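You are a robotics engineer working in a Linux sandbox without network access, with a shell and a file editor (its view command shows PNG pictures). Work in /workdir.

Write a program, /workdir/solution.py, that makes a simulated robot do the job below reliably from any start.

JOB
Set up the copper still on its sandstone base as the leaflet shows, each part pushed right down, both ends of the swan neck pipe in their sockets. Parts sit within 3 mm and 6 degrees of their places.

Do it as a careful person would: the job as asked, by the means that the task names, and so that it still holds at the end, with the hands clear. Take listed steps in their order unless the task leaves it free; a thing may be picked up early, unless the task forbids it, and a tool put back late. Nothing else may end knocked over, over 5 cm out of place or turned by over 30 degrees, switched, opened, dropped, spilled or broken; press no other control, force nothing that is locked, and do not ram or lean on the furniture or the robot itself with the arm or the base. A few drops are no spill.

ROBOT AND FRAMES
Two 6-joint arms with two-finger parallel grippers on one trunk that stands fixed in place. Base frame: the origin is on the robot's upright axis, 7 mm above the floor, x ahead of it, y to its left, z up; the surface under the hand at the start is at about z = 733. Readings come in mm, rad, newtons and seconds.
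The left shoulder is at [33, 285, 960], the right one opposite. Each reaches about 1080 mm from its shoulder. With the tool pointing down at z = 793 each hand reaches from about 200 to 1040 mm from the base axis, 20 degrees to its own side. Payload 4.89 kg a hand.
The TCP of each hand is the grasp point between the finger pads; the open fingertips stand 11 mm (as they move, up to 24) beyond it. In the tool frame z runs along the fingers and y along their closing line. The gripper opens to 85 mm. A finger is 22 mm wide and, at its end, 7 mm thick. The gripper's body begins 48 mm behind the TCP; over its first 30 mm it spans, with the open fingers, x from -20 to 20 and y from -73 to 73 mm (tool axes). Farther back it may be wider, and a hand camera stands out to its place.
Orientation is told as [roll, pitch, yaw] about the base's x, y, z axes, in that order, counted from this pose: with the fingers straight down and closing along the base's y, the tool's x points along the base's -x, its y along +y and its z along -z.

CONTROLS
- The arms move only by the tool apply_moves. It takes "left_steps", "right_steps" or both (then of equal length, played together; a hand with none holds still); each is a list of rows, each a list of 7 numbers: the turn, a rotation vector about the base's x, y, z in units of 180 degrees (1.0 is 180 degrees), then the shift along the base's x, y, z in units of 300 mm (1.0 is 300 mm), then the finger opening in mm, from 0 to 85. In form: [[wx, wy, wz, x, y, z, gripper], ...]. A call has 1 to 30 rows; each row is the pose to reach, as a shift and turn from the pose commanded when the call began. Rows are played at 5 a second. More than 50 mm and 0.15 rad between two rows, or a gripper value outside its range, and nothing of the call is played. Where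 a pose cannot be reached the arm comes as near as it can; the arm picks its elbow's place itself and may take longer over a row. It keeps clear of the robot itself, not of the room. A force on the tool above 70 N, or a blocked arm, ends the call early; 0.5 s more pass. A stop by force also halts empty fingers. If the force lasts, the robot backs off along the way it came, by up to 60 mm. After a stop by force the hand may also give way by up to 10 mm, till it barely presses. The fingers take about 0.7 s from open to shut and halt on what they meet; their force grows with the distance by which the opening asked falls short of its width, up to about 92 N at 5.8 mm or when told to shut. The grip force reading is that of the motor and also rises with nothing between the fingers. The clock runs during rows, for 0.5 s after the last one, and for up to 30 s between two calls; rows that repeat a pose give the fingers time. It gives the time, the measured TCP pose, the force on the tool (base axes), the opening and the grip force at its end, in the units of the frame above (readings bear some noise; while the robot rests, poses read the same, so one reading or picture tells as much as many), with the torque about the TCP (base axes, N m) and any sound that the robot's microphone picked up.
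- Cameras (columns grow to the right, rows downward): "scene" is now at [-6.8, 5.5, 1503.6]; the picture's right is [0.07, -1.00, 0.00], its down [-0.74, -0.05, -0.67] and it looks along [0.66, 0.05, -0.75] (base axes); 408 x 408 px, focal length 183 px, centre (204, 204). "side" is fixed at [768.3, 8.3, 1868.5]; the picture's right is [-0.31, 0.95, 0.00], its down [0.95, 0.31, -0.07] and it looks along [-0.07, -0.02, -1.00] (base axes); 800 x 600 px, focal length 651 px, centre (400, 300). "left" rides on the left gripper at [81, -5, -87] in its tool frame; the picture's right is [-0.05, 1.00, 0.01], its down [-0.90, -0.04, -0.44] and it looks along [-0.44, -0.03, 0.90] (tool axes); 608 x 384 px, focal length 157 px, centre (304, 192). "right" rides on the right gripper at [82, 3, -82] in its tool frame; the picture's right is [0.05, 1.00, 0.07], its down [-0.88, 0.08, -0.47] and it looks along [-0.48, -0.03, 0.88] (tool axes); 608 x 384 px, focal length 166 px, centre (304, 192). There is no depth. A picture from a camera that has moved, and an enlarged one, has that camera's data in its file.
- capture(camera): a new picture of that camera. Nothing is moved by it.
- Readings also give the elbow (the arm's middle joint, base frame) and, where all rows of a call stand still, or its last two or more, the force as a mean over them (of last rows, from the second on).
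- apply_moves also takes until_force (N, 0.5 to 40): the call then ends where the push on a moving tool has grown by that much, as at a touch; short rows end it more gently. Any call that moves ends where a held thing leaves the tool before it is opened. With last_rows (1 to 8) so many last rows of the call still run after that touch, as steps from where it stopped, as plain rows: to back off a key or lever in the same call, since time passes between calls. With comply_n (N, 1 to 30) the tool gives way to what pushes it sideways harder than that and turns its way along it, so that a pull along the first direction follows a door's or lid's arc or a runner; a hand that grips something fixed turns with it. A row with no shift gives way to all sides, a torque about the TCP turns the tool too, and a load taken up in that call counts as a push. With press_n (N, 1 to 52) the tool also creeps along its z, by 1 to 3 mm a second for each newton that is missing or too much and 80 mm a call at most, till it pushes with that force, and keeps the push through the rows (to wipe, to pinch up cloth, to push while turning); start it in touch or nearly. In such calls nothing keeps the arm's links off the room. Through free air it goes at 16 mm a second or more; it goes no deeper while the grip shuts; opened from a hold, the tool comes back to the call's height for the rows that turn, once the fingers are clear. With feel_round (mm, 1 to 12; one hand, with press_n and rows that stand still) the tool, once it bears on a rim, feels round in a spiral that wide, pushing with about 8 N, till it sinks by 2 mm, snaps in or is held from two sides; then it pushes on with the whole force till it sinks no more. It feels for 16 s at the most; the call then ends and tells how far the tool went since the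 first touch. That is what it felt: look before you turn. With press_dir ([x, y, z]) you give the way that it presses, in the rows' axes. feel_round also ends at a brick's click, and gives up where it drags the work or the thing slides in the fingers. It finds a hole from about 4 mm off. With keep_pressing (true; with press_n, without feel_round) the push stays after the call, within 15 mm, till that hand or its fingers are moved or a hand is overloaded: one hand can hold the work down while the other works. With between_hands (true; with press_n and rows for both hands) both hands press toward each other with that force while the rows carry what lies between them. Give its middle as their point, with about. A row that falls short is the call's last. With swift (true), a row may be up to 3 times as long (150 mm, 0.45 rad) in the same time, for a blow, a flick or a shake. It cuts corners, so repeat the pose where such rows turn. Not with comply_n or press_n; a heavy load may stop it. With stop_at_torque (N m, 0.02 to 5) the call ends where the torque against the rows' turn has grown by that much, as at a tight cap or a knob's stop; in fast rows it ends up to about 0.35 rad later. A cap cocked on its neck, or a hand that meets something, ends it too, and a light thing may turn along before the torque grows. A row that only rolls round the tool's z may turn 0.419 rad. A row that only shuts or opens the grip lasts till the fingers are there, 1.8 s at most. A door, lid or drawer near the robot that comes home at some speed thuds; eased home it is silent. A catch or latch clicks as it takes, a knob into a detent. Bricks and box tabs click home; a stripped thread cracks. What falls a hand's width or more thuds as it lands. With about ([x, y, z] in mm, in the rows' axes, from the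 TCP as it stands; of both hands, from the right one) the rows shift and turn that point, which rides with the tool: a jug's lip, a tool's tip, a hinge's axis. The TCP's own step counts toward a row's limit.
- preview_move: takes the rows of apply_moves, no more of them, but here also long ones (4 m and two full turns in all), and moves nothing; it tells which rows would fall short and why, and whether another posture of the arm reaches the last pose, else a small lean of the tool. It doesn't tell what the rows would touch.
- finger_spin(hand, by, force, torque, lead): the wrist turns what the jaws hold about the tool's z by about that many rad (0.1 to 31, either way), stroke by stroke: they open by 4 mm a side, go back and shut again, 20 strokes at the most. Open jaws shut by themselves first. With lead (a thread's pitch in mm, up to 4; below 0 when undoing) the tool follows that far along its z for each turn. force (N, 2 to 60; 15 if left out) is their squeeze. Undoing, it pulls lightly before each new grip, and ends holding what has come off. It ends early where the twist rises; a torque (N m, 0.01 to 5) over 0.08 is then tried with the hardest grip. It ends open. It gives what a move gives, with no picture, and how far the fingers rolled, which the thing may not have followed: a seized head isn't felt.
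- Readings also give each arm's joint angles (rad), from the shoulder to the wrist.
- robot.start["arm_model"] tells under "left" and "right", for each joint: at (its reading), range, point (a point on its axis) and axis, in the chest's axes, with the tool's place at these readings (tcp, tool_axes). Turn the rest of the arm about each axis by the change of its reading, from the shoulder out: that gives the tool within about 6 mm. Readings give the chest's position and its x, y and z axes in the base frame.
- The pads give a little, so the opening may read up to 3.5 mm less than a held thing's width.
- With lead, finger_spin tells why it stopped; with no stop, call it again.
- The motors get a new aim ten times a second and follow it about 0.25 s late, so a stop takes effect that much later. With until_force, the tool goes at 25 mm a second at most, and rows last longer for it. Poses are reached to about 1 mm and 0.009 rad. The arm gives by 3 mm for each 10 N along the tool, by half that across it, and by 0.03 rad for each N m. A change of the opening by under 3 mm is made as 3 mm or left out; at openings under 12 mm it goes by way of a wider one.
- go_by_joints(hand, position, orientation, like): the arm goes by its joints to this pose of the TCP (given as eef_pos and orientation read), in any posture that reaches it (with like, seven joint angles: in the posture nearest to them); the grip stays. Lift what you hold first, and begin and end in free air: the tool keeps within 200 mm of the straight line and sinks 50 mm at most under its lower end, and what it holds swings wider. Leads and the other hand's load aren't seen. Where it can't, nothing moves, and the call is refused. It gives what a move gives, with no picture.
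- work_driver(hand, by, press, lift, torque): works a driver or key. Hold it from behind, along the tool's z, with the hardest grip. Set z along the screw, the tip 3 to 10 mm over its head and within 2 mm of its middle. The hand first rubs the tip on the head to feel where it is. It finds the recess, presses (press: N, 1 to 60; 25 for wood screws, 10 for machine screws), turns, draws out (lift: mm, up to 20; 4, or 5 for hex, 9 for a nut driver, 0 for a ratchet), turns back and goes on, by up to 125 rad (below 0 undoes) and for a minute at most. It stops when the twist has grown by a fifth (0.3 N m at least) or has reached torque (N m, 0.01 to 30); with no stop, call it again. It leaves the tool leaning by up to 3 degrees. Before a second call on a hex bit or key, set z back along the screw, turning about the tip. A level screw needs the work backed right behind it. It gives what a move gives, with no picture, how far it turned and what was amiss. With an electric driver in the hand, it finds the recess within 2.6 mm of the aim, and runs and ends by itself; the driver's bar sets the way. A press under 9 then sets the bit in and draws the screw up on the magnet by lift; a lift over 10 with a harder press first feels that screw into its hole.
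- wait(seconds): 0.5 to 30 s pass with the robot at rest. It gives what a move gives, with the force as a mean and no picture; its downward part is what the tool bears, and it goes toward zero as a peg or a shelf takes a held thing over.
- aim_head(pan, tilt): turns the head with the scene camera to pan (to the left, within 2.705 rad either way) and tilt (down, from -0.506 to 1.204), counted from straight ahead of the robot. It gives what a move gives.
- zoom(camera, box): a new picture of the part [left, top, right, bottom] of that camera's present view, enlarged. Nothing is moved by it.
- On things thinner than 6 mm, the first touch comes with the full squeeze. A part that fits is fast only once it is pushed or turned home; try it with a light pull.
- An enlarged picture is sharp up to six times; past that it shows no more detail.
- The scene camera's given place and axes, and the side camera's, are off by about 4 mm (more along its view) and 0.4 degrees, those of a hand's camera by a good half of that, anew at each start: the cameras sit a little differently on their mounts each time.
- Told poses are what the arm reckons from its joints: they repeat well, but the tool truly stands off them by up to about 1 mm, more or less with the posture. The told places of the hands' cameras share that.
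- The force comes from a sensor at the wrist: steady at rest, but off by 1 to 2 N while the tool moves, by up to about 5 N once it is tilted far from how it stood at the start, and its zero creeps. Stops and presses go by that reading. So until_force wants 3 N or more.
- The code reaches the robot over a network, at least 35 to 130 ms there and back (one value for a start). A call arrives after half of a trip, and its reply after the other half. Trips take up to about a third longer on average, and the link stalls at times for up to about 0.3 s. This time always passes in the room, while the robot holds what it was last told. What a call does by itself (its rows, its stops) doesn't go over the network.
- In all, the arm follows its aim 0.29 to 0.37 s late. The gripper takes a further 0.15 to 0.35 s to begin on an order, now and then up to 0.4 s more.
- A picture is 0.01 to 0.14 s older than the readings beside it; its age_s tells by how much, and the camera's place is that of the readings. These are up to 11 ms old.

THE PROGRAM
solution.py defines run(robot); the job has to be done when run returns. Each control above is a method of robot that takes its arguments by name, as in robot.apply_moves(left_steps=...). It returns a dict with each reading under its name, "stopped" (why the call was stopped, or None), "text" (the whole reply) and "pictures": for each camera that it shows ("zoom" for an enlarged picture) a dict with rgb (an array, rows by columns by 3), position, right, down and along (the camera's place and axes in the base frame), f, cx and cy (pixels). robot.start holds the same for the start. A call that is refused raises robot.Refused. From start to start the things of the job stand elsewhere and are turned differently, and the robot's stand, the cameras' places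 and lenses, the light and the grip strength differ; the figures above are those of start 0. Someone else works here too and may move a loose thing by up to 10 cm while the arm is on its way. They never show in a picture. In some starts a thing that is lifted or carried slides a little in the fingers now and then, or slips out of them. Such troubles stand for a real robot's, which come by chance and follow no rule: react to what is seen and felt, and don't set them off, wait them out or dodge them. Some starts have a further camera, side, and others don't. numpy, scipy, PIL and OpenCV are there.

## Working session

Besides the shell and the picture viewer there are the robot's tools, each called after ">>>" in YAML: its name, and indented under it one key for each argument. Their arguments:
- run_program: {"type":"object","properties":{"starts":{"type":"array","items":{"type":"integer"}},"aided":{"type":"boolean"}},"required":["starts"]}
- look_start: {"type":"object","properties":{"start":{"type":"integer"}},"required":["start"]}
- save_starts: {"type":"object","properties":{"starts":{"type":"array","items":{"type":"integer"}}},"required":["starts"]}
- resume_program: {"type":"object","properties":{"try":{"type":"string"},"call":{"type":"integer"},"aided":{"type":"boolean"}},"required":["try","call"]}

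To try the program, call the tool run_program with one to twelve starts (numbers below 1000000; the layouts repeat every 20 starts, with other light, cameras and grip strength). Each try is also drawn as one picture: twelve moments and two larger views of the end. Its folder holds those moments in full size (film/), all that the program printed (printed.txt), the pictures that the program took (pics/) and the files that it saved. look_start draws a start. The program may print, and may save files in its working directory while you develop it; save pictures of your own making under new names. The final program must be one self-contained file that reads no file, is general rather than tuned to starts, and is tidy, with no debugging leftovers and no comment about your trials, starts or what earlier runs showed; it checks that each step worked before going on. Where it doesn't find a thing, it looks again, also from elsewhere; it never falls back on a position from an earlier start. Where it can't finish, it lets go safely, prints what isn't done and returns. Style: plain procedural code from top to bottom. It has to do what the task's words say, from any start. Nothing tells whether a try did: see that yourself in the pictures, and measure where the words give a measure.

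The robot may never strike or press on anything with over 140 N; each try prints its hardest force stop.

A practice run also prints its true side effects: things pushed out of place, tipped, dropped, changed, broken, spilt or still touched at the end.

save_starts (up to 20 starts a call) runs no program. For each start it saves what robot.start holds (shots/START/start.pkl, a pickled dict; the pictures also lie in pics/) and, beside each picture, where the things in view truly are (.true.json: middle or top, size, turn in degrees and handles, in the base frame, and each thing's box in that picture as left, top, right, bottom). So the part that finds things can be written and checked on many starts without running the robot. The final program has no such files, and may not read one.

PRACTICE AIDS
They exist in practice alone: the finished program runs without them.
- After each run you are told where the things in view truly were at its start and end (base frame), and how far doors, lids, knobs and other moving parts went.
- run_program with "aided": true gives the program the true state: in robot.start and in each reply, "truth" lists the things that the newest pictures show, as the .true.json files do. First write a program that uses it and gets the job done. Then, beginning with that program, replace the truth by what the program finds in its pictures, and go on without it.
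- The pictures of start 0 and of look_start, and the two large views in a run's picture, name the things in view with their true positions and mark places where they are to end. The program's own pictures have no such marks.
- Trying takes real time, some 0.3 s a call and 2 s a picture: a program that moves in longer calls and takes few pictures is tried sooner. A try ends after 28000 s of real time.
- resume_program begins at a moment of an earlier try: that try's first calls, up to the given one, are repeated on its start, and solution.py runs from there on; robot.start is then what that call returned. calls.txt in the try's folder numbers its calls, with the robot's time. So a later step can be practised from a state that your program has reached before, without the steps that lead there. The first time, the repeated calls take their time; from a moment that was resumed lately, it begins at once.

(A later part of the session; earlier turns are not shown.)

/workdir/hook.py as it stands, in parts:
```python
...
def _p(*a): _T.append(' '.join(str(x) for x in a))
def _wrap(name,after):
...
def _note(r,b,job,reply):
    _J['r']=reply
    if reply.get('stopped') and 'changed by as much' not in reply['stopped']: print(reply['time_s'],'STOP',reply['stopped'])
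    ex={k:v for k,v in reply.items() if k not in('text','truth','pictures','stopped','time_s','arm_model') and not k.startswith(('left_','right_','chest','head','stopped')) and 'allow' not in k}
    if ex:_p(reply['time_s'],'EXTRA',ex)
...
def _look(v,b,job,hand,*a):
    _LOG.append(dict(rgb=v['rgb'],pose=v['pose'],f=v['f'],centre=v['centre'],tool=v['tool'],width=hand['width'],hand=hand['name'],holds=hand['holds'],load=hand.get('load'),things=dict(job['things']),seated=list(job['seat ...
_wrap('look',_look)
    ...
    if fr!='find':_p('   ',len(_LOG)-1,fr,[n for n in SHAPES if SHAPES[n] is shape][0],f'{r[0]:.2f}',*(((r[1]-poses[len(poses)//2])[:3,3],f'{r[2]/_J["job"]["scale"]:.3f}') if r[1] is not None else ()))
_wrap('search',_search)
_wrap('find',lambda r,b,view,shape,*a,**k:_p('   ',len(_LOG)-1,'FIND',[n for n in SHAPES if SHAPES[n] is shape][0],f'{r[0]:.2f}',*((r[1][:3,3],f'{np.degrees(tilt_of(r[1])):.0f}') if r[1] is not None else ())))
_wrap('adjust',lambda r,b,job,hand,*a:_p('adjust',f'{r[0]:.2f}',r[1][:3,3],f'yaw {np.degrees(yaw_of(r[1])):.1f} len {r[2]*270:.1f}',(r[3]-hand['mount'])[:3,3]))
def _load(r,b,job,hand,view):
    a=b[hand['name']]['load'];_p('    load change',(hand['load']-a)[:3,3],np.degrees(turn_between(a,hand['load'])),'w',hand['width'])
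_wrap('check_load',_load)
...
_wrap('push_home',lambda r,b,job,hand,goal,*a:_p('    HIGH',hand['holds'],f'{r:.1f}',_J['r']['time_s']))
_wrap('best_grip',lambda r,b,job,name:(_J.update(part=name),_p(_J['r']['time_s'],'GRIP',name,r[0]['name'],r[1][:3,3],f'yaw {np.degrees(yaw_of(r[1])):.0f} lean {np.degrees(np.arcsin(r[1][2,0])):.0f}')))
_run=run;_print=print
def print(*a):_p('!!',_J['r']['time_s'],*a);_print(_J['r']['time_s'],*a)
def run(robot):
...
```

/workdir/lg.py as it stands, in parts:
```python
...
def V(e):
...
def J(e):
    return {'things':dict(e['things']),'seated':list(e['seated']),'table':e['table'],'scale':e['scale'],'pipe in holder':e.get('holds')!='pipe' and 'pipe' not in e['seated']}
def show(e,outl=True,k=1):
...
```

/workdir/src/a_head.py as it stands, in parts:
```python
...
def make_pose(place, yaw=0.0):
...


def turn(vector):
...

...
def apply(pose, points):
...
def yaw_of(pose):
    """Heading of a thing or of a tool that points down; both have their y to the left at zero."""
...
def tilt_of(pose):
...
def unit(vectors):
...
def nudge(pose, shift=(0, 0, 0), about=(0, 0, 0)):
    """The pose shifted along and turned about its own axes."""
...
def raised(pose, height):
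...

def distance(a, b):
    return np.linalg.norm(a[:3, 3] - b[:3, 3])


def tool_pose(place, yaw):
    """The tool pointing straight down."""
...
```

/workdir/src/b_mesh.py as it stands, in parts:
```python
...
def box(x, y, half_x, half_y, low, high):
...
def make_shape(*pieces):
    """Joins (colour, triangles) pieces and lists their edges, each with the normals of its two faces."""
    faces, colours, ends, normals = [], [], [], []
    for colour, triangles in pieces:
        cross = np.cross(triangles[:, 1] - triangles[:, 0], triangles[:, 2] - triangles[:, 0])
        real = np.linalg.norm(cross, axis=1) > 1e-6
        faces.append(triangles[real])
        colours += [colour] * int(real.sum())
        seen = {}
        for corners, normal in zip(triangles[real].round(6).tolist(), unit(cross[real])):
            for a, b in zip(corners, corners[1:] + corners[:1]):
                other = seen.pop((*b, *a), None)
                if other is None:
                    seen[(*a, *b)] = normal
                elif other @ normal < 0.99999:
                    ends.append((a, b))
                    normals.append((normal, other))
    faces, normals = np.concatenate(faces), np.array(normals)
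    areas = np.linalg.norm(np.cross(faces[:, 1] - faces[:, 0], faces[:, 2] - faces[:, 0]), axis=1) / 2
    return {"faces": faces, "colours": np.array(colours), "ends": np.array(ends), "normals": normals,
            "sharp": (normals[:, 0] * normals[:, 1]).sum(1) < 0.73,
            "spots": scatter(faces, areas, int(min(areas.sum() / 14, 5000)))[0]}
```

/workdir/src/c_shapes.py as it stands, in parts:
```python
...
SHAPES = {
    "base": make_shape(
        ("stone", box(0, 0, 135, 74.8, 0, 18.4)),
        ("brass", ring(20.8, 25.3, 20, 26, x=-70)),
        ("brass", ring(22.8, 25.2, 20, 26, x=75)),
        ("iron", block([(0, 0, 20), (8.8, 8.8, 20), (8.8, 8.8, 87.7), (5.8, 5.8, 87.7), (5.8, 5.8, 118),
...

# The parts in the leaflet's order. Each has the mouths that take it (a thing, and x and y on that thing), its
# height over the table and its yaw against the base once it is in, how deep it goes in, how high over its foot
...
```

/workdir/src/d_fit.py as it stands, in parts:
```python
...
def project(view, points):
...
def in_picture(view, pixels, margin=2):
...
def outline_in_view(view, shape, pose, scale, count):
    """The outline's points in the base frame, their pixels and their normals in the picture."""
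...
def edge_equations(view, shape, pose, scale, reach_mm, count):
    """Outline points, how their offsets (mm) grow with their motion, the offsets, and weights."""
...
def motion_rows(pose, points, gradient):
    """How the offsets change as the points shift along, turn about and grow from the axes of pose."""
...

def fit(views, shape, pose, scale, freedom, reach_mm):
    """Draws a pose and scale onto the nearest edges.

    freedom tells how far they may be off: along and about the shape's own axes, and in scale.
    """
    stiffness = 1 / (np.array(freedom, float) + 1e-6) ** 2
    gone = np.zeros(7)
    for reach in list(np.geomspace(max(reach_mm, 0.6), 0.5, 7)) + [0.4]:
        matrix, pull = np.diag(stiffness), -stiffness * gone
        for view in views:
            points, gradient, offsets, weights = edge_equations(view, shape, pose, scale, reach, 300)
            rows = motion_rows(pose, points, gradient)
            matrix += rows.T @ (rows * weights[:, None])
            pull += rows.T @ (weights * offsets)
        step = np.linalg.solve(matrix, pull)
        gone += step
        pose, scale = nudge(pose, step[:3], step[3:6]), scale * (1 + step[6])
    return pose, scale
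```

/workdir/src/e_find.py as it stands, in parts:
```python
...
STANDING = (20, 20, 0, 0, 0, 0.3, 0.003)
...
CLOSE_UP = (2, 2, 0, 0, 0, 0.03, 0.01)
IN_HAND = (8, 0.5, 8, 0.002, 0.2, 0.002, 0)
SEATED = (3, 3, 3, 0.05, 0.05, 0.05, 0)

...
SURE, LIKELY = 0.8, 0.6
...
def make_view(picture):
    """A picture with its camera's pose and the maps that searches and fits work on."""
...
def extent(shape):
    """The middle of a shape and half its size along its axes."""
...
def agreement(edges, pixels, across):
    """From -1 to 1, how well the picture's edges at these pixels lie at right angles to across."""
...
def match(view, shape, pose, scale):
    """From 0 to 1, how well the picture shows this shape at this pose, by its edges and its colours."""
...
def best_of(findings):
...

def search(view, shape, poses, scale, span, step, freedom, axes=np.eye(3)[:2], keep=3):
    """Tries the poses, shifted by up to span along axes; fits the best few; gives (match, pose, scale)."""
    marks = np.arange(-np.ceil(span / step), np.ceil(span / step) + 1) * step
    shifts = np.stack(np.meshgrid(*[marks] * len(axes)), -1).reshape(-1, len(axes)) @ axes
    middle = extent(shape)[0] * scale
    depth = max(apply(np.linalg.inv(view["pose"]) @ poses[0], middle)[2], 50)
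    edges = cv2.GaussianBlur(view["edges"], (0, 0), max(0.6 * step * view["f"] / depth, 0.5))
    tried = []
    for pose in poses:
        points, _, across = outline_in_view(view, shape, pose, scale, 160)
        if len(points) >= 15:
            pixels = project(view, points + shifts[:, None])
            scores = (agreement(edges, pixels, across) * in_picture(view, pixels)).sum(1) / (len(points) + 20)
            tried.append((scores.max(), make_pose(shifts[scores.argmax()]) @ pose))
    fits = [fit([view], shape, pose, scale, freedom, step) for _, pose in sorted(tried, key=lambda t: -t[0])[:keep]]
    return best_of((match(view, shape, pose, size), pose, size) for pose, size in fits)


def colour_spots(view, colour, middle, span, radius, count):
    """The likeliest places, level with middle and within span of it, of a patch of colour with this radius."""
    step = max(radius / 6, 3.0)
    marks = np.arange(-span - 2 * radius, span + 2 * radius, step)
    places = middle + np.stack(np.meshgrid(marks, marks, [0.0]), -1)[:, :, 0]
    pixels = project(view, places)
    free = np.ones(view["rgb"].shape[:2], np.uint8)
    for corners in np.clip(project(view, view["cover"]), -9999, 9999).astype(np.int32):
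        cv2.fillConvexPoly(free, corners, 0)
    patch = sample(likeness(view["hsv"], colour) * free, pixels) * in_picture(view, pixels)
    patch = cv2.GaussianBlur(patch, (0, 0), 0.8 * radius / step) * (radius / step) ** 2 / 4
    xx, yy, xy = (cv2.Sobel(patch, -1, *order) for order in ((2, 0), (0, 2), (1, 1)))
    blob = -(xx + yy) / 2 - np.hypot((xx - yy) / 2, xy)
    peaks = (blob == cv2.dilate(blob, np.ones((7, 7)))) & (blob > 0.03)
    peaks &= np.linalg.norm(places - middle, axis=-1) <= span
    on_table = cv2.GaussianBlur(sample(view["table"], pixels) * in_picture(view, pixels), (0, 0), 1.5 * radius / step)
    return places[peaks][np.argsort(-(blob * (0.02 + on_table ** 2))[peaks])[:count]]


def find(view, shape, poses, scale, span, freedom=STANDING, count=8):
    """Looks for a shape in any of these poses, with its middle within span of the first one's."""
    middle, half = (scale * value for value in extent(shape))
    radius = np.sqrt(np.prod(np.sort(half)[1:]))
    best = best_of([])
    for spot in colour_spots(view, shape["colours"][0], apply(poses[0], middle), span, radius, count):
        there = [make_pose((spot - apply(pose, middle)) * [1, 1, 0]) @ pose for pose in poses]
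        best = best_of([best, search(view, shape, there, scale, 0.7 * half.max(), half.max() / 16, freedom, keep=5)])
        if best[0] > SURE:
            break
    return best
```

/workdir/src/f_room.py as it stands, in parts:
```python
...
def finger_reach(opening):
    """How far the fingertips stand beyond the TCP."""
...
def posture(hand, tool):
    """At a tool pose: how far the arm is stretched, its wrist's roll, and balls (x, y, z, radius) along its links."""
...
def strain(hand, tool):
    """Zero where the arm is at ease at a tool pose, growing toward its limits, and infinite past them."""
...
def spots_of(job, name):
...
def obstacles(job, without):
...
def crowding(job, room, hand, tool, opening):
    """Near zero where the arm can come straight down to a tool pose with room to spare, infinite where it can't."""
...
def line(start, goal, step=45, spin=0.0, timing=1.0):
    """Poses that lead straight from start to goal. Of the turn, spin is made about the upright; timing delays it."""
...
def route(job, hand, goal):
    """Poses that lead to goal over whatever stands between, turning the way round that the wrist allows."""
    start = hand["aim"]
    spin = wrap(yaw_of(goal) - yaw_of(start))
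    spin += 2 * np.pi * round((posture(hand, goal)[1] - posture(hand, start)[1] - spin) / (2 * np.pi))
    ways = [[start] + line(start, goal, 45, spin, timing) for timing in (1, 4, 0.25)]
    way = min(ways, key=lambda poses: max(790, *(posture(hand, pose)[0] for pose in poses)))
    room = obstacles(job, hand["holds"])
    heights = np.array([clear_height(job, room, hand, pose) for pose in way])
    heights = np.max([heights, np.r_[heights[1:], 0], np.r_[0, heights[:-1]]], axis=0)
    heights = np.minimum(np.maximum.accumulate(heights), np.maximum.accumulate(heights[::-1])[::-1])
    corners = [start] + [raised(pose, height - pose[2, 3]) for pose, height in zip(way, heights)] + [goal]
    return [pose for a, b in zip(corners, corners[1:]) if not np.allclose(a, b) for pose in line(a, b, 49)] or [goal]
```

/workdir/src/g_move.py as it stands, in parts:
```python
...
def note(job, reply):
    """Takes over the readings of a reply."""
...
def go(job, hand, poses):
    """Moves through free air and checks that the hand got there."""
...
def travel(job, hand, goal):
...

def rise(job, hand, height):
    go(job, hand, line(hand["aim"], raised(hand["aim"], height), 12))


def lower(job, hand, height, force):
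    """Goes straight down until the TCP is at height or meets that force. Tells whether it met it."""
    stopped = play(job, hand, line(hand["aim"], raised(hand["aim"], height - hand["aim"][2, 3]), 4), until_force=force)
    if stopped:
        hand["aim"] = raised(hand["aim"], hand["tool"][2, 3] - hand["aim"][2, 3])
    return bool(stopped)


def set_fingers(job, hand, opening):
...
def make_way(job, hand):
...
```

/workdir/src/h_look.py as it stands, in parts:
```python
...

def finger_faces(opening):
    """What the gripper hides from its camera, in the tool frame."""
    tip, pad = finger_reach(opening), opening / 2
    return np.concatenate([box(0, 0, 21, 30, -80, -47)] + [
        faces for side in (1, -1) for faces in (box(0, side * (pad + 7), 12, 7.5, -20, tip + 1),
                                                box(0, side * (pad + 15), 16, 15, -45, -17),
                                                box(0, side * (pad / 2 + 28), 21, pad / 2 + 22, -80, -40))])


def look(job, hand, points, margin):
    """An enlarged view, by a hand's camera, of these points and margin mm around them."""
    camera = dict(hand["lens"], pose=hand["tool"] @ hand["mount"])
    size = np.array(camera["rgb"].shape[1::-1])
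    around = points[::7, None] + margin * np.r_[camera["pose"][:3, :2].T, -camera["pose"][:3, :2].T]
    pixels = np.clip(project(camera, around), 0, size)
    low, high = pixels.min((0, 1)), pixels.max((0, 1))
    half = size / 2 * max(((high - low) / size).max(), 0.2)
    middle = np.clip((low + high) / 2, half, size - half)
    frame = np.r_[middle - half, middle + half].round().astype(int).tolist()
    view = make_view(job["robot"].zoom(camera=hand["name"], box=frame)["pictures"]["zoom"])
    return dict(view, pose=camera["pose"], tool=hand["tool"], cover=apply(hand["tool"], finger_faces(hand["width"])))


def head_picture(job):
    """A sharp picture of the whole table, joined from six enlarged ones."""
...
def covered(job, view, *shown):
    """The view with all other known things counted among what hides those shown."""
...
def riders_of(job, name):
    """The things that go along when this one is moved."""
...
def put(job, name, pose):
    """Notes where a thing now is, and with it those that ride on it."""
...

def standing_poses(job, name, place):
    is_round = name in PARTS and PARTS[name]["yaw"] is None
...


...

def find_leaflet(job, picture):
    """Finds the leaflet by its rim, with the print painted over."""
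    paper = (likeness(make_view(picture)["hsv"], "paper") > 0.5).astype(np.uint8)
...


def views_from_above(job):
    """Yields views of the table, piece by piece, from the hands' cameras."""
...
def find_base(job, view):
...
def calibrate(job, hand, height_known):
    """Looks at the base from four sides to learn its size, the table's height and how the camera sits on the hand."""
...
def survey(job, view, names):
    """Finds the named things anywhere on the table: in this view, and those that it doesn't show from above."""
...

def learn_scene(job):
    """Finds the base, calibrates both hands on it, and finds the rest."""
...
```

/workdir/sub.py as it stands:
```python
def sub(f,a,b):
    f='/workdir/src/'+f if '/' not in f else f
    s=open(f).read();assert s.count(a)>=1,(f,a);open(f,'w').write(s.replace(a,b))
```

View /tmp/a.png

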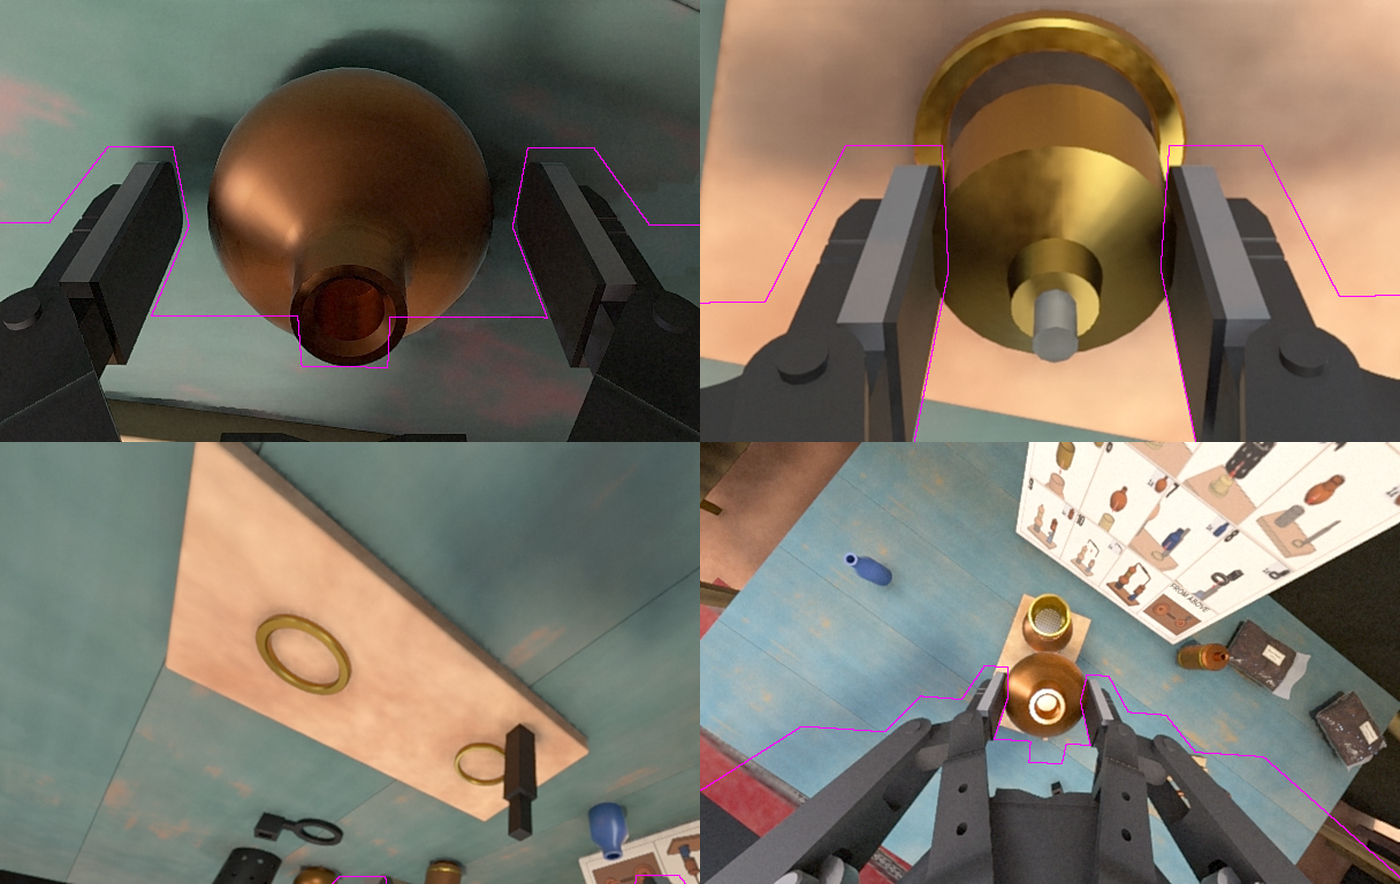

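```bash
cd /workdir && python3 - <<'E'
from sub import sub
import re
# edges: convex only
sub('b_mesh.py','elif other @ normal < 0.99999:','elif np.cross(normal, other) @ unit(np.subtract(b, a)) > 0.004:')
sub('b_mesh.py','lists their edges,','lists their ridges,')
# fit in a frame
s=open('src/d_fit.py').read();s=s[:s.index('def fit(')]+'''def fit(view, shape, pose, scale, freedom, reach_mm, frame=None):
    """Draws a pose and scale onto the nearest edges.

    freedom tells how far they may be off: along and about the axes of frame (else the shape's own), and in scale.
    """
    frame = pose if frame is None else frame
    in_frame = np.linalg.inv(frame) @ pose
    stiffness = 1 / (np.array(freedom, float) + 1e-6) ** 2
    gone = np.zeros(7)
    for reach in list(np.geomspace(max(reach_mm, 0.6), 0.5, 7)) + [0.4]:
        points, gradient, offsets, weights = edge_equations(view, shape, frame @ in_frame, scale, reach, 300)
        rows = motion_rows(frame, points, gradient)
        step = np.linalg.solve(np.diag(stiffness) + rows.T @ (rows * weights[:, None]),
                               rows.T @ (weights * offsets) - stiffness * gone)
        gone += step
        frame, scale = nudge(frame, step[:3], step[3:6]), scale * (1 + step[6])
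    return frame @ in_frame, scale
''';open('src/d_fit.py','w').write(s)
s=open('src/e_find.py').read()
a=s.index('def search(');b=s.index('def colour_spots(');c=s.index('def find(')
s=s[:a]+'''def track(view, shape, pose, scale, freedom, reach_mm, frame=None):
    """Fits a pose that is nearly right. Gives a finding: match, pose and scale."""
    pose, scale = fit(view, shape, pose, scale, freedom, reach_mm, frame)
    return match(view, shape, pose, scale), pose, scale


def search(view, shape, poses, scale, span, step, freedom, tool=None):
    """Tries the poses, shifted by up to span over the table or between a tool's fingers, and fits the best few."""
    marks = np.arange(-np.ceil(span / step), np.ceil(span / step) + 1) * step
    axes = np.eye(3)[:2] if tool is None else tool[:3, [0, 2]].T
    shifts = np.stack(np.meshgrid(marks, marks), -1).reshape(-1, 2) @ axes
    depth = max(apply(np.linalg.inv(view["pose"]) @ poses[0], extent(shape)[0] * scale)[2], 50)
    edges = cv2.GaussianBlur(view["edges"], (0, 0), max(0.6 * step * view["f"] / depth, 0.5))
    tried = []
    for pose in poses:
        points, _, across = outline_in_view(view, shape, pose, scale, 160)
        if len(points) >= 15:
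            pixels = project(view, points + shifts[:, None])
            scores = (agreement(edges, pixels, across) * in_picture(view, pixels)).sum(1) / (len(points) + 20)
            tried.append((-scores.max(), len(tried), make_pose(shifts[scores.argmax()]) @ pose))
    return best_of(track(view, shape, pose, scale, freedom, step, tool) for _, _, pose in sorted(tried)[:6])


'''+s[b:c]+'''def find(view, shape, poses, scale, span, freedom, count=8, taken=()):
    """Looks for a shape in any of these poses, with its middle within span of the first one's and off those taken."""
    middle, half = (scale * value for value in extent(shape))
    radius = np.sqrt(np.prod(np.sort(half)[1:]))
    best = best_of([])
    for spot in colour_spots(view, shape["colours"][0], apply(poses[0], middle), span, radius, count):
        there = [make_pose((spot - apply(pose, middle)) * [1, 1, 0]) @ pose for pose in poses]
        found = search(view, shape, there, scale, 0.7 * half.max(), half.max() / 16, freedom)
        if found[0] > best[0] and all(np.linalg.norm(apply(found[1], middle) - other) > 25 for other in taken):
            best = found
        if best[0] > SURE:
            break
    return best
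'''
s=s.replace("SEATED = (3, 3, 3, 0.05, 0.05, 0.05, 0)","ANY_POSE = (20, 20, 20, 0.1, 0.1, 0.1, 0)")
open('src/e_find.py','w').write(s)
s=open('src/c_shapes.py').read();s=s[:s.index('# The parts in the leaflet')]+'''# The parts in the leaflet's order. Each has its height over the table once it is in, its yaw against the base
# (None if it is round), how deep it goes in, how high over its foot the fingertips end, its width there along its y,
# the tilts (degrees) at which it lies when it has fallen over, and the mouths that take it (a thing, and x, y on it).
FIELDS = ("height", "yaw", "depth", "tips", "width", "tilts", "mouths")
PARTS = {name: dict(zip(FIELDS, values)) for name, *values in (
    ("burner", 20, None, 6, 10, 38, (90, 130), [("base", -70, 0)]),
    ("stove", 20, None, 24, 29, 60, (90,), [("base", -70, 0)]),
    ("pot", 70, None, 6, 55, 49, (70, 90, 110, 180), [("stove", 0, 0)]),
    ("column", 135, None, 9, 15, 49, (90, 180), [("pot", 0, 0)]),
    ("dome", 166, None, 9, 8, 58, (70, 90, 110, 125), [("column", 0, 0)]),
    ("flask", 20, None, 6, 17, 42, (90,), [("base", 75, 0)]),
    ("bracket", 88, np.pi / 2, 30, 4, 22, (90, 195), [("base", 75, 48)]),
    ("cooler", 85, None, 10, 43, 52, (90,), [("bracket", -48, 0)]),
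    ("pipe", 160, 0.0, 12, 67, 16, (87, -87), [("dome", 0, 0), ("cooler", 0, 0)]),
)}
''';open('src/c_shapes.py','w').write(s)
# routes end no lower than is clear
sub('f_room.py','''    corners = [start] + [raised(pose, height - pose[2, 3]) for pose, height in zip(way, heights)] + [goal]
    return [pose for a, b in zip(corners, corners[1:]) if not np.allclose(a, b) for pose in line(a, b, 49)] or [goal]
''','''    corners = [start] + [at_height(pose, height) for pose, height in zip(way, heights)] + [end]
    return [pose for a, b in zip(corners, corners[1:]) if not np.allclose(a, b) for pose in line(a, b, 49)] or [end]
''')
sub('f_room.py','''    heights = np.max([heights,''','''    end = at_height(goal, heights[-1])
    heights = np.max([heights,''')
sub('f_room.py','''"""Poses that lead to goal over whatever stands between, turning the way round that the wrist allows."""''','''"""Poses that lead over all obstacles to goal, or as low over it as is clear, turning as the wrist allows."""''')
sub('a_head.py','''def distance(''','''def at_height(pose, height):
    return raised(pose, height - pose[2, 3])


def distance(''')
sub('g_move.py','''def rise(job, hand, height):
    go(job, hand, line(hand["aim"], raised(hand["aim"], height), 12))
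''','''def ease(job, hand, goal, step=12):
    go(job, hand, line(hand["aim"], goal, step))


def come_down(job, hand, goal):
    """Goes to a pose in a tight place, from straight above."""
    way = route(job, hand, goal)
    go(job, hand, way + line(way[-1], goal, 22))
''')
sub('g_move.py','raised(hand["aim"], height - hand["aim"][2, 3])','at_height(hand["aim"], height)')
sub('g_move.py','raised(hand["aim"], hand["tool"][2, 3] - hand["aim"][2, 3])','at_height(hand["aim"], hand["tool"][2, 3])')
s=open('src/h_look.py').read()
a=s.index('def finger_faces');b=s.index('def look(')
s=s[:a]+'''def finger_faces(opening):
    """What the gripper hides from its camera, in the tool frame."""
    tip, pad = finger_reach(opening), opening / 2
    finger = [(pad + 7, 11.5, 7.3, tip - 40, tip + 0.5), (pad + 18, 15, 15, -45, tip - 35), (pad + 22, 20, 22, -80, -36)]
    return np.concatenate([box(0, 0, 20, 40, -80, -53)] + [box(0, side * y, *size) for y, *size in finger for side in (1, -1)])


'''+s[b:]
a=s.index('def standing_poses');b=s.index('def find_leaflet')
s=s[:a]+'''def is_round(name):
    return name in PARTS and PARTS[name]["yaw"] is None


def middle_of(job, name):
    pose, scale = job["things"][name]
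    return apply(pose, extent(SHAPES[name])[0] * scale)


def over_table(job, name, pose):
    """How high over the table the lowest point of a thing is at this pose."""
    return apply(pose, SHAPES[name]["faces"] * job["scale"])[..., 2].min() - job["table"]


def standing_poses(job, name, place):
    yaws = np.radians([0] if is_round(name) else range(0, 360, 6))
    return [make_pose([*place[:2], job["table"]], yaw) for yaw in yaws]


def lying_poses(job, name, place, tilt):
    """A part on the table at this tilt (degrees), in steps all the way round."""
    about = np.radians([tilt, 0, 0] if name == "pipe" else [0, tilt, 0])
    pose = nudge(nudge(np.eye(4), about=about), -extent(SHAPES[name])[0] * job["scale"])
    pose = raised(pose, -over_table(job, name, pose))
    return [make_pose([*place[:2], 0], yaw) @ pose for yaw in np.radians(range(0, 360, 15 if is_round(name) else 6))]


def settled(job, view, name, pose):
    """A fallen part's pose, moved along the line of sight onto the table or the base, if it is about that high."""
    ray = pose[:3, 3] - view["pose"][:3, 3]
    x, y, _ = apply(np.linalg.inv(job["things"]["base"][0]) @ pose, extent(SHAPES[name])[0]) / job["scale"]
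    high = over_table(job, name, pose) - (20 * job["scale"] if abs(x) < 135 and abs(y) < 75 else 0)
    if high < 0.04 * np.linalg.norm(ray):
        pose = make_pose(-high * ray / ray[2]) @ pose
    if is_round(name):
        pose = nudge(pose, about=[0, 0, np.arctan2(pose[2, 1], pose[2, 0])])
    return pose


def refind(job, view, name, span):
    """Looks for a thing where it was and then within span of that. Notes its pose and tells whether it was found."""
    view, shape, scale = covered(job, view, name, *riders_of(job, name)), SHAPES[name], job["scale"]
    taken = [middle_of(job, other) for other in job["things"] if other not in (name, *riders_of(job, name))]
    freedom = ANY_POSE if name in job["fallen"] else STANDING
    found, place = best_of([]), [700, 0]
    if name in job["things"]:
        pose, place = job["things"][name][0], middle_of(job, name)
        found = track(view, shape, pose, scale, freedom, 2)
        if found[0] < SURE:
            found = best_of([found, search(view, shape, [pose], scale, 24, 2, freedom)])
    if span and found[0] < SURE:
        poses = standing_poses(job, name, place)
        if name in job["fallen"]:
            poses += [pose for tilt in PARTS[name]["tilts"] for pose in lying_poses(job, name, place, tilt)]
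        found = best_of([found, find(view, shape, poses, scale, span, freedom, taken=taken)])
    if found[0] < LIKELY:
        return False
    put(job, name, settled(job, view, name, found[1]) if name in job["fallen"] else found[1])
    return True


'''+s[b:]
a=s.index('def learn_scene')
s=s[:a]+'''def head_view(job, picture):
    """The head's view, shifted to agree with the hands on where the base is."""
    view, base = make_view(picture), job["things"]["base"][0]
    score, pose, _ = search(covered(job, view, "base"), SHAPES["base"], [base], job["scale"], 30, 2, STANDING)
    if score > LIKELY:
        view["pose"] = make_pose((base - pose)[:3, 3]) @ view["pose"]
    return view


def learn_scene(job):
    """Finds the base, calibrates both hands on it, and finds the rest."""
    picture = head_picture(job)
    find_leaflet(job, picture)
    if not find_base(job, make_view(picture)) and not any(find_base(job, view) for view in views_from_above(job)):
        raise RuntimeError("the base is nowhere to be seen")
    for number, hand in enumerate(job["hands"].values()):
        calibrate(job, hand, number > 0)
    find_leaflet(job, picture)
    names = ["holder", "pot", "cooler", "dome", "column", "burner", "stove", "bracket", "flask"]
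    survey(job, head_view(job, picture), names)
'''
open('src/h_look.py','w').write(s)
E
cat > src/i_job.py <<'E'


# ---------------------------------------------------------------- choosing a grip

SPINS = np.radians(range(0, 360, 15))
HOVER = 90


def seat_of(job, name):
    """Where a part is to end: in the mouths that take it, as near to its place on the base as their play allows."""
    part, scale, things = PARTS[name], job["scale"], job["things"]
    mouths = np.array([apply(things[host][0], [x * scale, y * scale, 0])[:2] for host, x, y in part["mouths"]])
    x, y = mouths[-1] - mouths[0]
    yaw = np.arctan2(y, x) if len(mouths) > 1 else yaw_of(things["base"][0]) + (part["yaw"] or 0)
    axes = apply(things["base"][0], scale * np.array([(-70, 0, 0), (2.5, 0, 0), (75, 0, 0), (75, 48, 0)]))[:, :2]
    off = min(axes - mouths.mean(0), key=np.linalg.norm)
    place = mouths.mean(0) + unit(off) * min(np.linalg.norm(off), 0.7 if is_round(name) else 0)
    return make_pose([*place, job["table"] + part["height"] * scale], yaw)


def places_in_seat(job, name):
    """The poses in which a part may be put in, each with its cost."""
    return [(0, nudge(seat_of(job, name), about=[0, 0, spin])) for spin in (SPINS if is_round(name) else [0])]


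def places_aside(job, name):
    """The poses in which a part may be set down, each with its cost: upright, nearly so, or half way there."""
    if name == "pipe":
        return [(0, raised(job["things"]["holder"][0], 14 * job["scale"]))]
    spots = np.array([(x, y, job["table"]) for x in range(400, 761, 30) for y in range(-420, 421, 30)])
    free = obstacles(job, name).query(spots)[0]
    spot = spots[np.argmin(np.linalg.norm(spots - middle_of(job, name), axis=1) - 8 * np.minimum(free, 130))]
    tilts = [(0, 0)] + [(8, 17), (8, -17)] * is_round(name) + [(40, 90)] * int(tilt_of(job["things"][name][0]) > 2)
    return [(cost, pose) for cost, tilt in tilts for pose in lying_poses(job, name, spot, tilt)]


def grips_on(job, name):
    """Yields the ways to hold a part: a cost, the tool's pose in the part's frame, and the width held."""
    part, scale = PARTS[name], job["scale"]
    holds = [(0, 0, 0, part["tips"], part["width"])]
    if not is_round(name):
        holds += [(3 if name == "bracket" else 0, 0, np.pi, part["tips"], part["width"])]
    if name == "pipe" and not job["pipe in holder"]:
        holds += [(10, 72.5, spin, 22, 9) for spin in (np.pi / 2, -np.pi / 2)]
    most = 0.75 + tilt_of(job["things"][name][0])
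    for lean in sorted(np.arange(-2.5, 2.6, 0.25), key=abs):
        for cost, x, spin, tips, width in holds if abs(lean) <= most else []:
            pivot = [x * scale, 0, tips * scale + 9 * abs(np.cos(lean)) + 11 * abs(np.sin(lean))]
            tool = nudge(tool_pose(pivot, spin), about=[0, lean, 0])
            yield cost, nudge(tool, [0, 0, 9 - finger_reach(width * scale)]), width * scale


def peek_pose(name, tool):
    """A pose above and beside this one, from which the camera sees past the held part to its seat."""
    aside = turn([0, 0, yaw_of(tool)]) @ [45 + 60 * tool[2, 0], 0, 0]
    return make_pose(aside) @ raised(tool, PARTS[name]["depth"] + 55)


def effort(job, room, hand, tool, above, opening):
    """What it costs a hand to come to a tool pose by way of the pose above."""
    lean = np.pi - tilt_of(tool)
    cost = 5 * lean + max(strain(hand, tool), strain(hand, above)) if lean < 1.2 else np.inf
    if cost < np.inf:
        cost += crowding(job, room, hand, tool, min(opening, 85))
        cost += 0.25 * abs(posture(hand, tool)[1] - posture(hand, hand["aim"])[1])
    return cost


def best_place(job, room, hand, name, load, width, places):
    """The least cost of bringing a part so held to one of the places, and that place's number."""
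    tools = [(cost, pose @ np.linalg.inv(load)) for cost, pose in places]
    costs = [cost + effort(job, room, hand, tool, peek_pose(name, tool), width + 14) for cost, tool in tools]
    return min(costs), int(np.argmin(costs))


def best_grip(job, name, places):
    """The easiest way both to take a part and to bring it to one of the places: hand, tool pose, load and width."""
    pose, room = job["things"][name][0], obstacles(job, name)
    spins = [0] if not is_round(name) else SPINS if abs(pose[2, 2]) > 0.9 else [0, np.pi]
    least, best = np.inf, None
    for extra, grip, width in grips_on(job, name):
        for hand in job["hands"].values():
            tools = [nudge(pose, about=[0, 0, spin]) @ grip for spin in spins]
            costs = [effort(job, room, hand, tool, raised(tool, HOVER), width + 20)
                     + distance(hand["aim"], tool) / 600 for tool in tools]
            cost, load = extra + min(costs), np.linalg.inv(grip)
            if cost < least:
                cost += best_place(job, room, hand, name, load, width, places)[0]
            if cost < least:
                least, best = cost, (hand, tools[np.argmin(costs)], load, width)
    if best is None:
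        raise RuntimeError(f"no hand can take the {name} where it is to go")
    return best


# ---------------------------------------------------------------- taking a part

def marker_of(job, name):
    """The thing by which a part is found."""
    return "holder" if name == "pipe" and job["pipe in holder"] else name


def look_before_taking(job, hand, name):
    """Finds a part and its neighbours anew from above."""
    name = marker_of(job, name)
    view = look(job, hand, spots_of(job, name), 125)
    if not refind(job, view, name, 150):
        del job["things"][name]
        raise RuntimeError(f"the {name} is not where it was")
    for other in list(job["things"]):
        loose = other not in (name, "leaflet", "pipe", *job["seated"])
        if loose and in_picture(view, project(view, spots_of(job, other))).mean() > 0.8:
            refind(job, view, other, 0)


def take(job, name, places_for):
    """Picks a part up so that it can go to one of its places. The hand's load is the part's pose in the tool frame."""
    hand, grip, load, width = best_grip(job, name, places_for(job, name))
    for _ in range(4):
        make_way(job, hand)
        hand["opening"] = min(width + 20, 85)
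        travel(job, hand, raised(grip, HOVER))
        look_before_taking(job, hand, name)
        hand, grip, load, width = best_grip(job, name, places_for(job, name))
        if distance(hand["aim"], at_height(grip, hand["aim"][2, 3])) < 40:
            break
    else:
        raise RuntimeError(f"the {name} doesn't stay in one place")
    come_down(job, hand, at_height(grip, spots_of(job, name)[:, 2].max() + 24))
    if lower(job, hand, grip[2, 3], 8):
        raise RuntimeError(f"the fingers met something on their way down to the {name}")
    view = covered(job, look(job, hand, spots_of(job, name), 15), name)
    freedom = ANY_POSE if name in job["fallen"] else CLOSE_UP
    score, pose, size = track(view, SHAPES[name], job["things"][name][0], job["scale"], freedom, 2)
    if score < FAINT:
        raise RuntimeError(f"the {name} is not between the fingers")
    job["things"][name] = (pose, size)
    load[[0, 2], 3] = (np.linalg.inv(hand["tool"]) @ pose)[[0, 2], 3]
    set_fingers(job, hand, 0)
    if not width - 6 < hand["width"] < width + 3:
        set_fingers(job, hand, min(width + 20, 85))
        raise RuntimeError(f"the fingers didn't close on the {name}")
    hand.update(holds=name, load=load, held_width=width, misses=0)
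    job["pipe in holder"] &= name != "pipe"
    ease(job, hand, raised(hand["aim"], 24))
    return hand


# ---------------------------------------------------------------- putting it in

def check_load(job, hand, view):
    """Finds how the part now lies in the fingers, in which it may have slid."""
    name, tool = hand["holds"], hand["tool"]
    shape, size = SHAPES[name], job["things"][name][1]
    kept = track(view, shape, tool @ hand["load"], size, IN_HAND, 1, tool)
    poses = [nudge(tool, about=[0, angle, 0]) @ hand["load"] for angle in np.linspace(-0.42, 0.42, 13)]
    slid = search(view, shape, poses, size, 14, 1.2, IN_HAND, tool)
    score, pose, _ = slid if slid[0] > kept[0] + 0.08 else kept
    if score < FAINT:
        raise RuntimeError(f"the {name} doesn't show in the fingers")
    hand["load"], job["things"][name] = np.linalg.inv(tool) @ pose, (pose, size)


def held_spots(job, hand):
    return apply(hand["tool"] @ hand["load"], SHAPES[hand["holds"]]["spots"] * job["scale"])


def check_seat(job, hand):
    """Finds the base and the things that take the held part anew."""
    for margin, span in ((20, 0), (130, 150)):
        view = look(job, hand, np.r_[spots_of(job, "base"), held_spots(job, hand)], margin)
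        check_load(job, hand, view)
        if refind(job, view, "base", span):
            break
    else:
        raise RuntimeError("the base is not where it was")
    for host, _, _ in PARTS[hand["holds"]]["mouths"]:
        if host != "base" and not sits(job, view, host):
            raise RuntimeError(f"the {host} doesn't show in its seat")


def sits(job, view, name):
    """Whether the view shows a part in its seat. Notes just where."""
    seat, (pose, size) = seat_of(job, name), job["things"][name]
    pose = make_pose([*pose[:2, 3], seat[2, 3]], yaw_of(pose))
    score, pose, size = track(covered(job, view, name), SHAPES[name], pose, size, CLOSE_UP, 1.5)
    if score < FAINT or distance(pose, seat) > 3:
        return False
    job["things"][name] = (pose, size)
    return True


def choose_place(job, hand, places):
    name = hand["holds"]
    cost, number = best_place(job, obstacles(job, name), hand, name, hand["load"], hand["held_width"], places)
    if cost == np.inf:
        raise RuntimeError(f"the {name} can't be put down as it is held")
    return number


def push_home(job, hand, goal):
    """Pushes the held part down, harder while it stays over goal. Gives how far it does in the end."""
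    for force in (8, 16, 28):
        if not lower(job, hand, goal[2, 3] - 6 - 0.6 * force, force):
            raise RuntimeError(f"the {hand['holds']} met nothing in its seat")
        high = hand["tool"][2, 3] - goal[2, 3]
        if high < 1.5:
            break
    return high


def insert(job, hand):
    """Brings the held part to its seat and pushes it right down."""
    name = hand["holds"]
    entry = PARTS[name]["depth"] * job["scale"] + 12
    number = choose_place(job, hand, places_in_seat(job, name))

    def goal():
        return places_in_seat(job, name)[number][1] @ np.linalg.inv(hand["load"])

    travel(job, hand, peek_pose(name, goal()))
    check_seat(job, hand)
    come_down(job, hand, raised(goal(), entry))
    check_load(job, hand, look(job, hand, held_spots(job, hand), 15))
    ease(job, hand, raised(goal(), entry - 5))
    high = push_home(job, hand, goal())
    if high > 2.8:
        raise RuntimeError(f"the {name} stops {high:.0f} mm short of its seat")


def release(job, hand):
    """Lets go, and backs off along the fingers and then upward."""
    name = hand["holds"]
    job["things"][name] = (hand["tool"] @ hand["load"], job["things"][name][1])
    hand["holds"] = None
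    set_fingers(job, hand, hand["held_width"] + 14)
    back = nudge(hand["aim"], [0, 0, -36])
    go(job, hand, line(hand["aim"], back, 12) + line(back, raised(back, 25)))


def set_down(job, hand):
    """Sets the held part down on a free spot of the table, or the pipe in its holder."""
    name = hand["holds"]
    places = places_aside(job, name)
    place = places[choose_place(job, hand, places)][1]
    travel(job, hand, raised(place, 40) @ np.linalg.inv(hand["load"]))
    try:
        check_load(job, hand, look(job, hand, held_spots(job, hand), 15))
    except RuntimeError as trouble:
        print(f"Trouble: {trouble}.")
    goal = place @ np.linalg.inv(hand["load"])
    travel(job, hand, raised(goal, 20))
    lower(job, hand, goal[2, 3] - 20, 6)
    job["fallen"].add(name)
    release(job, hand)


# ---------------------------------------------------------------- the job

def loaded_hand(job):
    """The hand that still has a part between its fingers, if any. A part that has slipped out counts as lost."""
    for hand in job["hands"].values():
        if hand["holds"]:
            set_fingers(job, hand, 0)
            if hand["width"] > 3:
                return hand
            job["fallen"].add(hand["holds"])
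            del job["things"][hand["holds"]]
            hand["holds"] = None
    return None


def install(job, name):
    """One attempt to put a part in its seat, from wherever it now is."""
    hand = loaded_hand(job)
    if hand and hand["misses"] >= 2:
        set_down(job, hand)
    if not hand or not hand["holds"]:
        marker = marker_of(job, name)
        if marker not in job["things"] and survey(job, head_view(job, head_picture(job)), [marker]):
            raise RuntimeError(f"the {marker} is nowhere to be seen")
        if name != "pipe" and tilt_of(job["things"][name][0]) > 0.45:
            set_down(job, take(job, name, places_aside))
            return
        hand = take(job, name, places_in_seat)
    hand["misses"] += 1
    insert(job, hand)
    release(job, hand)
    if not sits(job, look(job, hand, spots_of(job, name), 20), name):
        job["fallen"].add(name)
        raise RuntimeError(f"the {name} doesn't sit right")
    job["seated"].append(name)


def assemble(job):
    for name in PARTS:
        for _ in range(8):
            try:
                install(job, name)
            except RuntimeError as trouble:
                print(f"Trouble: {trouble}.")
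            if name in job["seated"]:
                break
        else:
            raise RuntimeError(f"the {name} won't go in")


def clear_hands(job):
    hand = loaded_hand(job)
    if hand:
        set_down(job, hand)
    make_way(job, None)


def begin(robot):
    """All that the program knows, in one dict; things maps a name to a pose and a scale."""
    job = {"robot": robot, "hands": {"left": {"side": 1}, "right": {"side": -1}}, "things": {}, "seated": [],
           "fallen": set(), "table": 740.0, "scale": 1.0, "pipe in holder": True}
    note(job, robot.start)
    for name, hand in job["hands"].items():
        lens = make_view(robot.start["pictures"][name])
        hand.update(name=name, aim=hand["tool"], opening=85, holds=None, lens=lens,
                    mount=np.linalg.inv(hand["tool"]) @ lens["pose"])
    return job


def run(robot):
    job = begin(robot)
    for stages in ((learn_scene, assemble), (clear_hands,)):
        try:
            for stage in stages:
                stage(job)
        except (RuntimeError, robot.Refused) as trouble:
            print(f"Stopped: {trouble}.")
    missing = [name for name in PARTS if name not in job["seated"]]
    print("Not done: " + ", ".join(missing) if missing else "The still is set up.")
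E
python3 - <<'E'
from sub import sub
H='/workdir/hook.py'
sub(H,"_wrap('search',_search)","""_wrap('search',_search)
def _track(r,b,view,shape,pose,scale,*a,**k):
    fr=_sys._getframe(2).f_code.co_name
    if fr!='<genexpr>':_p('   ',len(_LOG)-1,fr,'T',[n for n in SHAPES if SHAPES[n] is shape][0],f'{r[0]:.2f}',(r[1]-pose)[:3,3],f'{r[2]/_J["job"]["scale"]:.3f}')
_wrap('track',_track)""")
sub(H,"lambda r,b,job,name:(_J","lambda r,b,job,name,pl:(_J")
sub(H,"print(reply['time_s'],'STOP',reply['stopped'])","_p(reply['time_s'],'STOP',reply['stopped'][:80],[(h['tool'][:3,3],h['width'],h['holds']) for h in job['hands'].values()])")
sub(H,"_print(_J['r']['time_s'],*a)","_print(_J['r']['time_s'],_J.get('part'),*[str(x)[:75] for x in a])")
sub(H,"seated=list(job['seated']),","seated=list(job['seated']),fallen=set(job['fallen']),inh=job['pipe in holder'],")
sub(H,"'stopped'))","'stop'))")
sub('/workdir/lg.py',"'pipe in holder':e.get('holds')!='pipe' and 'pipe' not in e['seated']","'pipe in holder':e.get('inh',True),'fallen':set(e.get('fallen',()))")
E
./build.sh && python3 - <<'E'
from lg import *
L=load('009_start106')
for i in (31,32):
    e=L[i];job=J(e);h=dict(holds='dome',tool=e['tool'],load=L[31]['load']);check_load(job,h,V(e));print(h['load'][:3,2:].T,match(V(e),SHAPES['dome'],*job['things']['dome']))
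e=load('009_start114')[31];job=J(e);job['things']['dome']=(e['tool']@e['load'],e['scale']);print(track(covered(job,V(e),'base'),SHAPES['base'],*job['things']['base'],STANDING,2)[0],refind(job,V(e),'base',0))
e=load('009_start101')[24];job=J(e);del job['things']['pot'];job['fallen']={'pot'};t=time.time();print(refind(job,V(e),'pot',750),job['things']['pot'][0],middle_of(job,'pot'),time.time()-t)
job['hands']={n:dict(name=n,side=g,aim=tool_pose([440,560*g,1120],0),holds=None,width=85,opening=85) for n,g in(('left',1),('right',-1))}
pl=places_aside(job,'pot');h,g,ld,w=best_grip(job,'pot',pl);print(h['name'],g,time.time()-t);h.update(holds='pot',load=ld,held_width=w);print(pl[choose_place(job,h,pl)][1]@np.linalg.inv(ld))
E
```

```text
Traceback (most recent call last):
  File "<stdin>", line 4, in <module>
  File "/workdir/src/i_job.py", line 159, in check_load
    if score < FAINT:
               ^^^^^
NameError: name 'FAINT' is not defined
```

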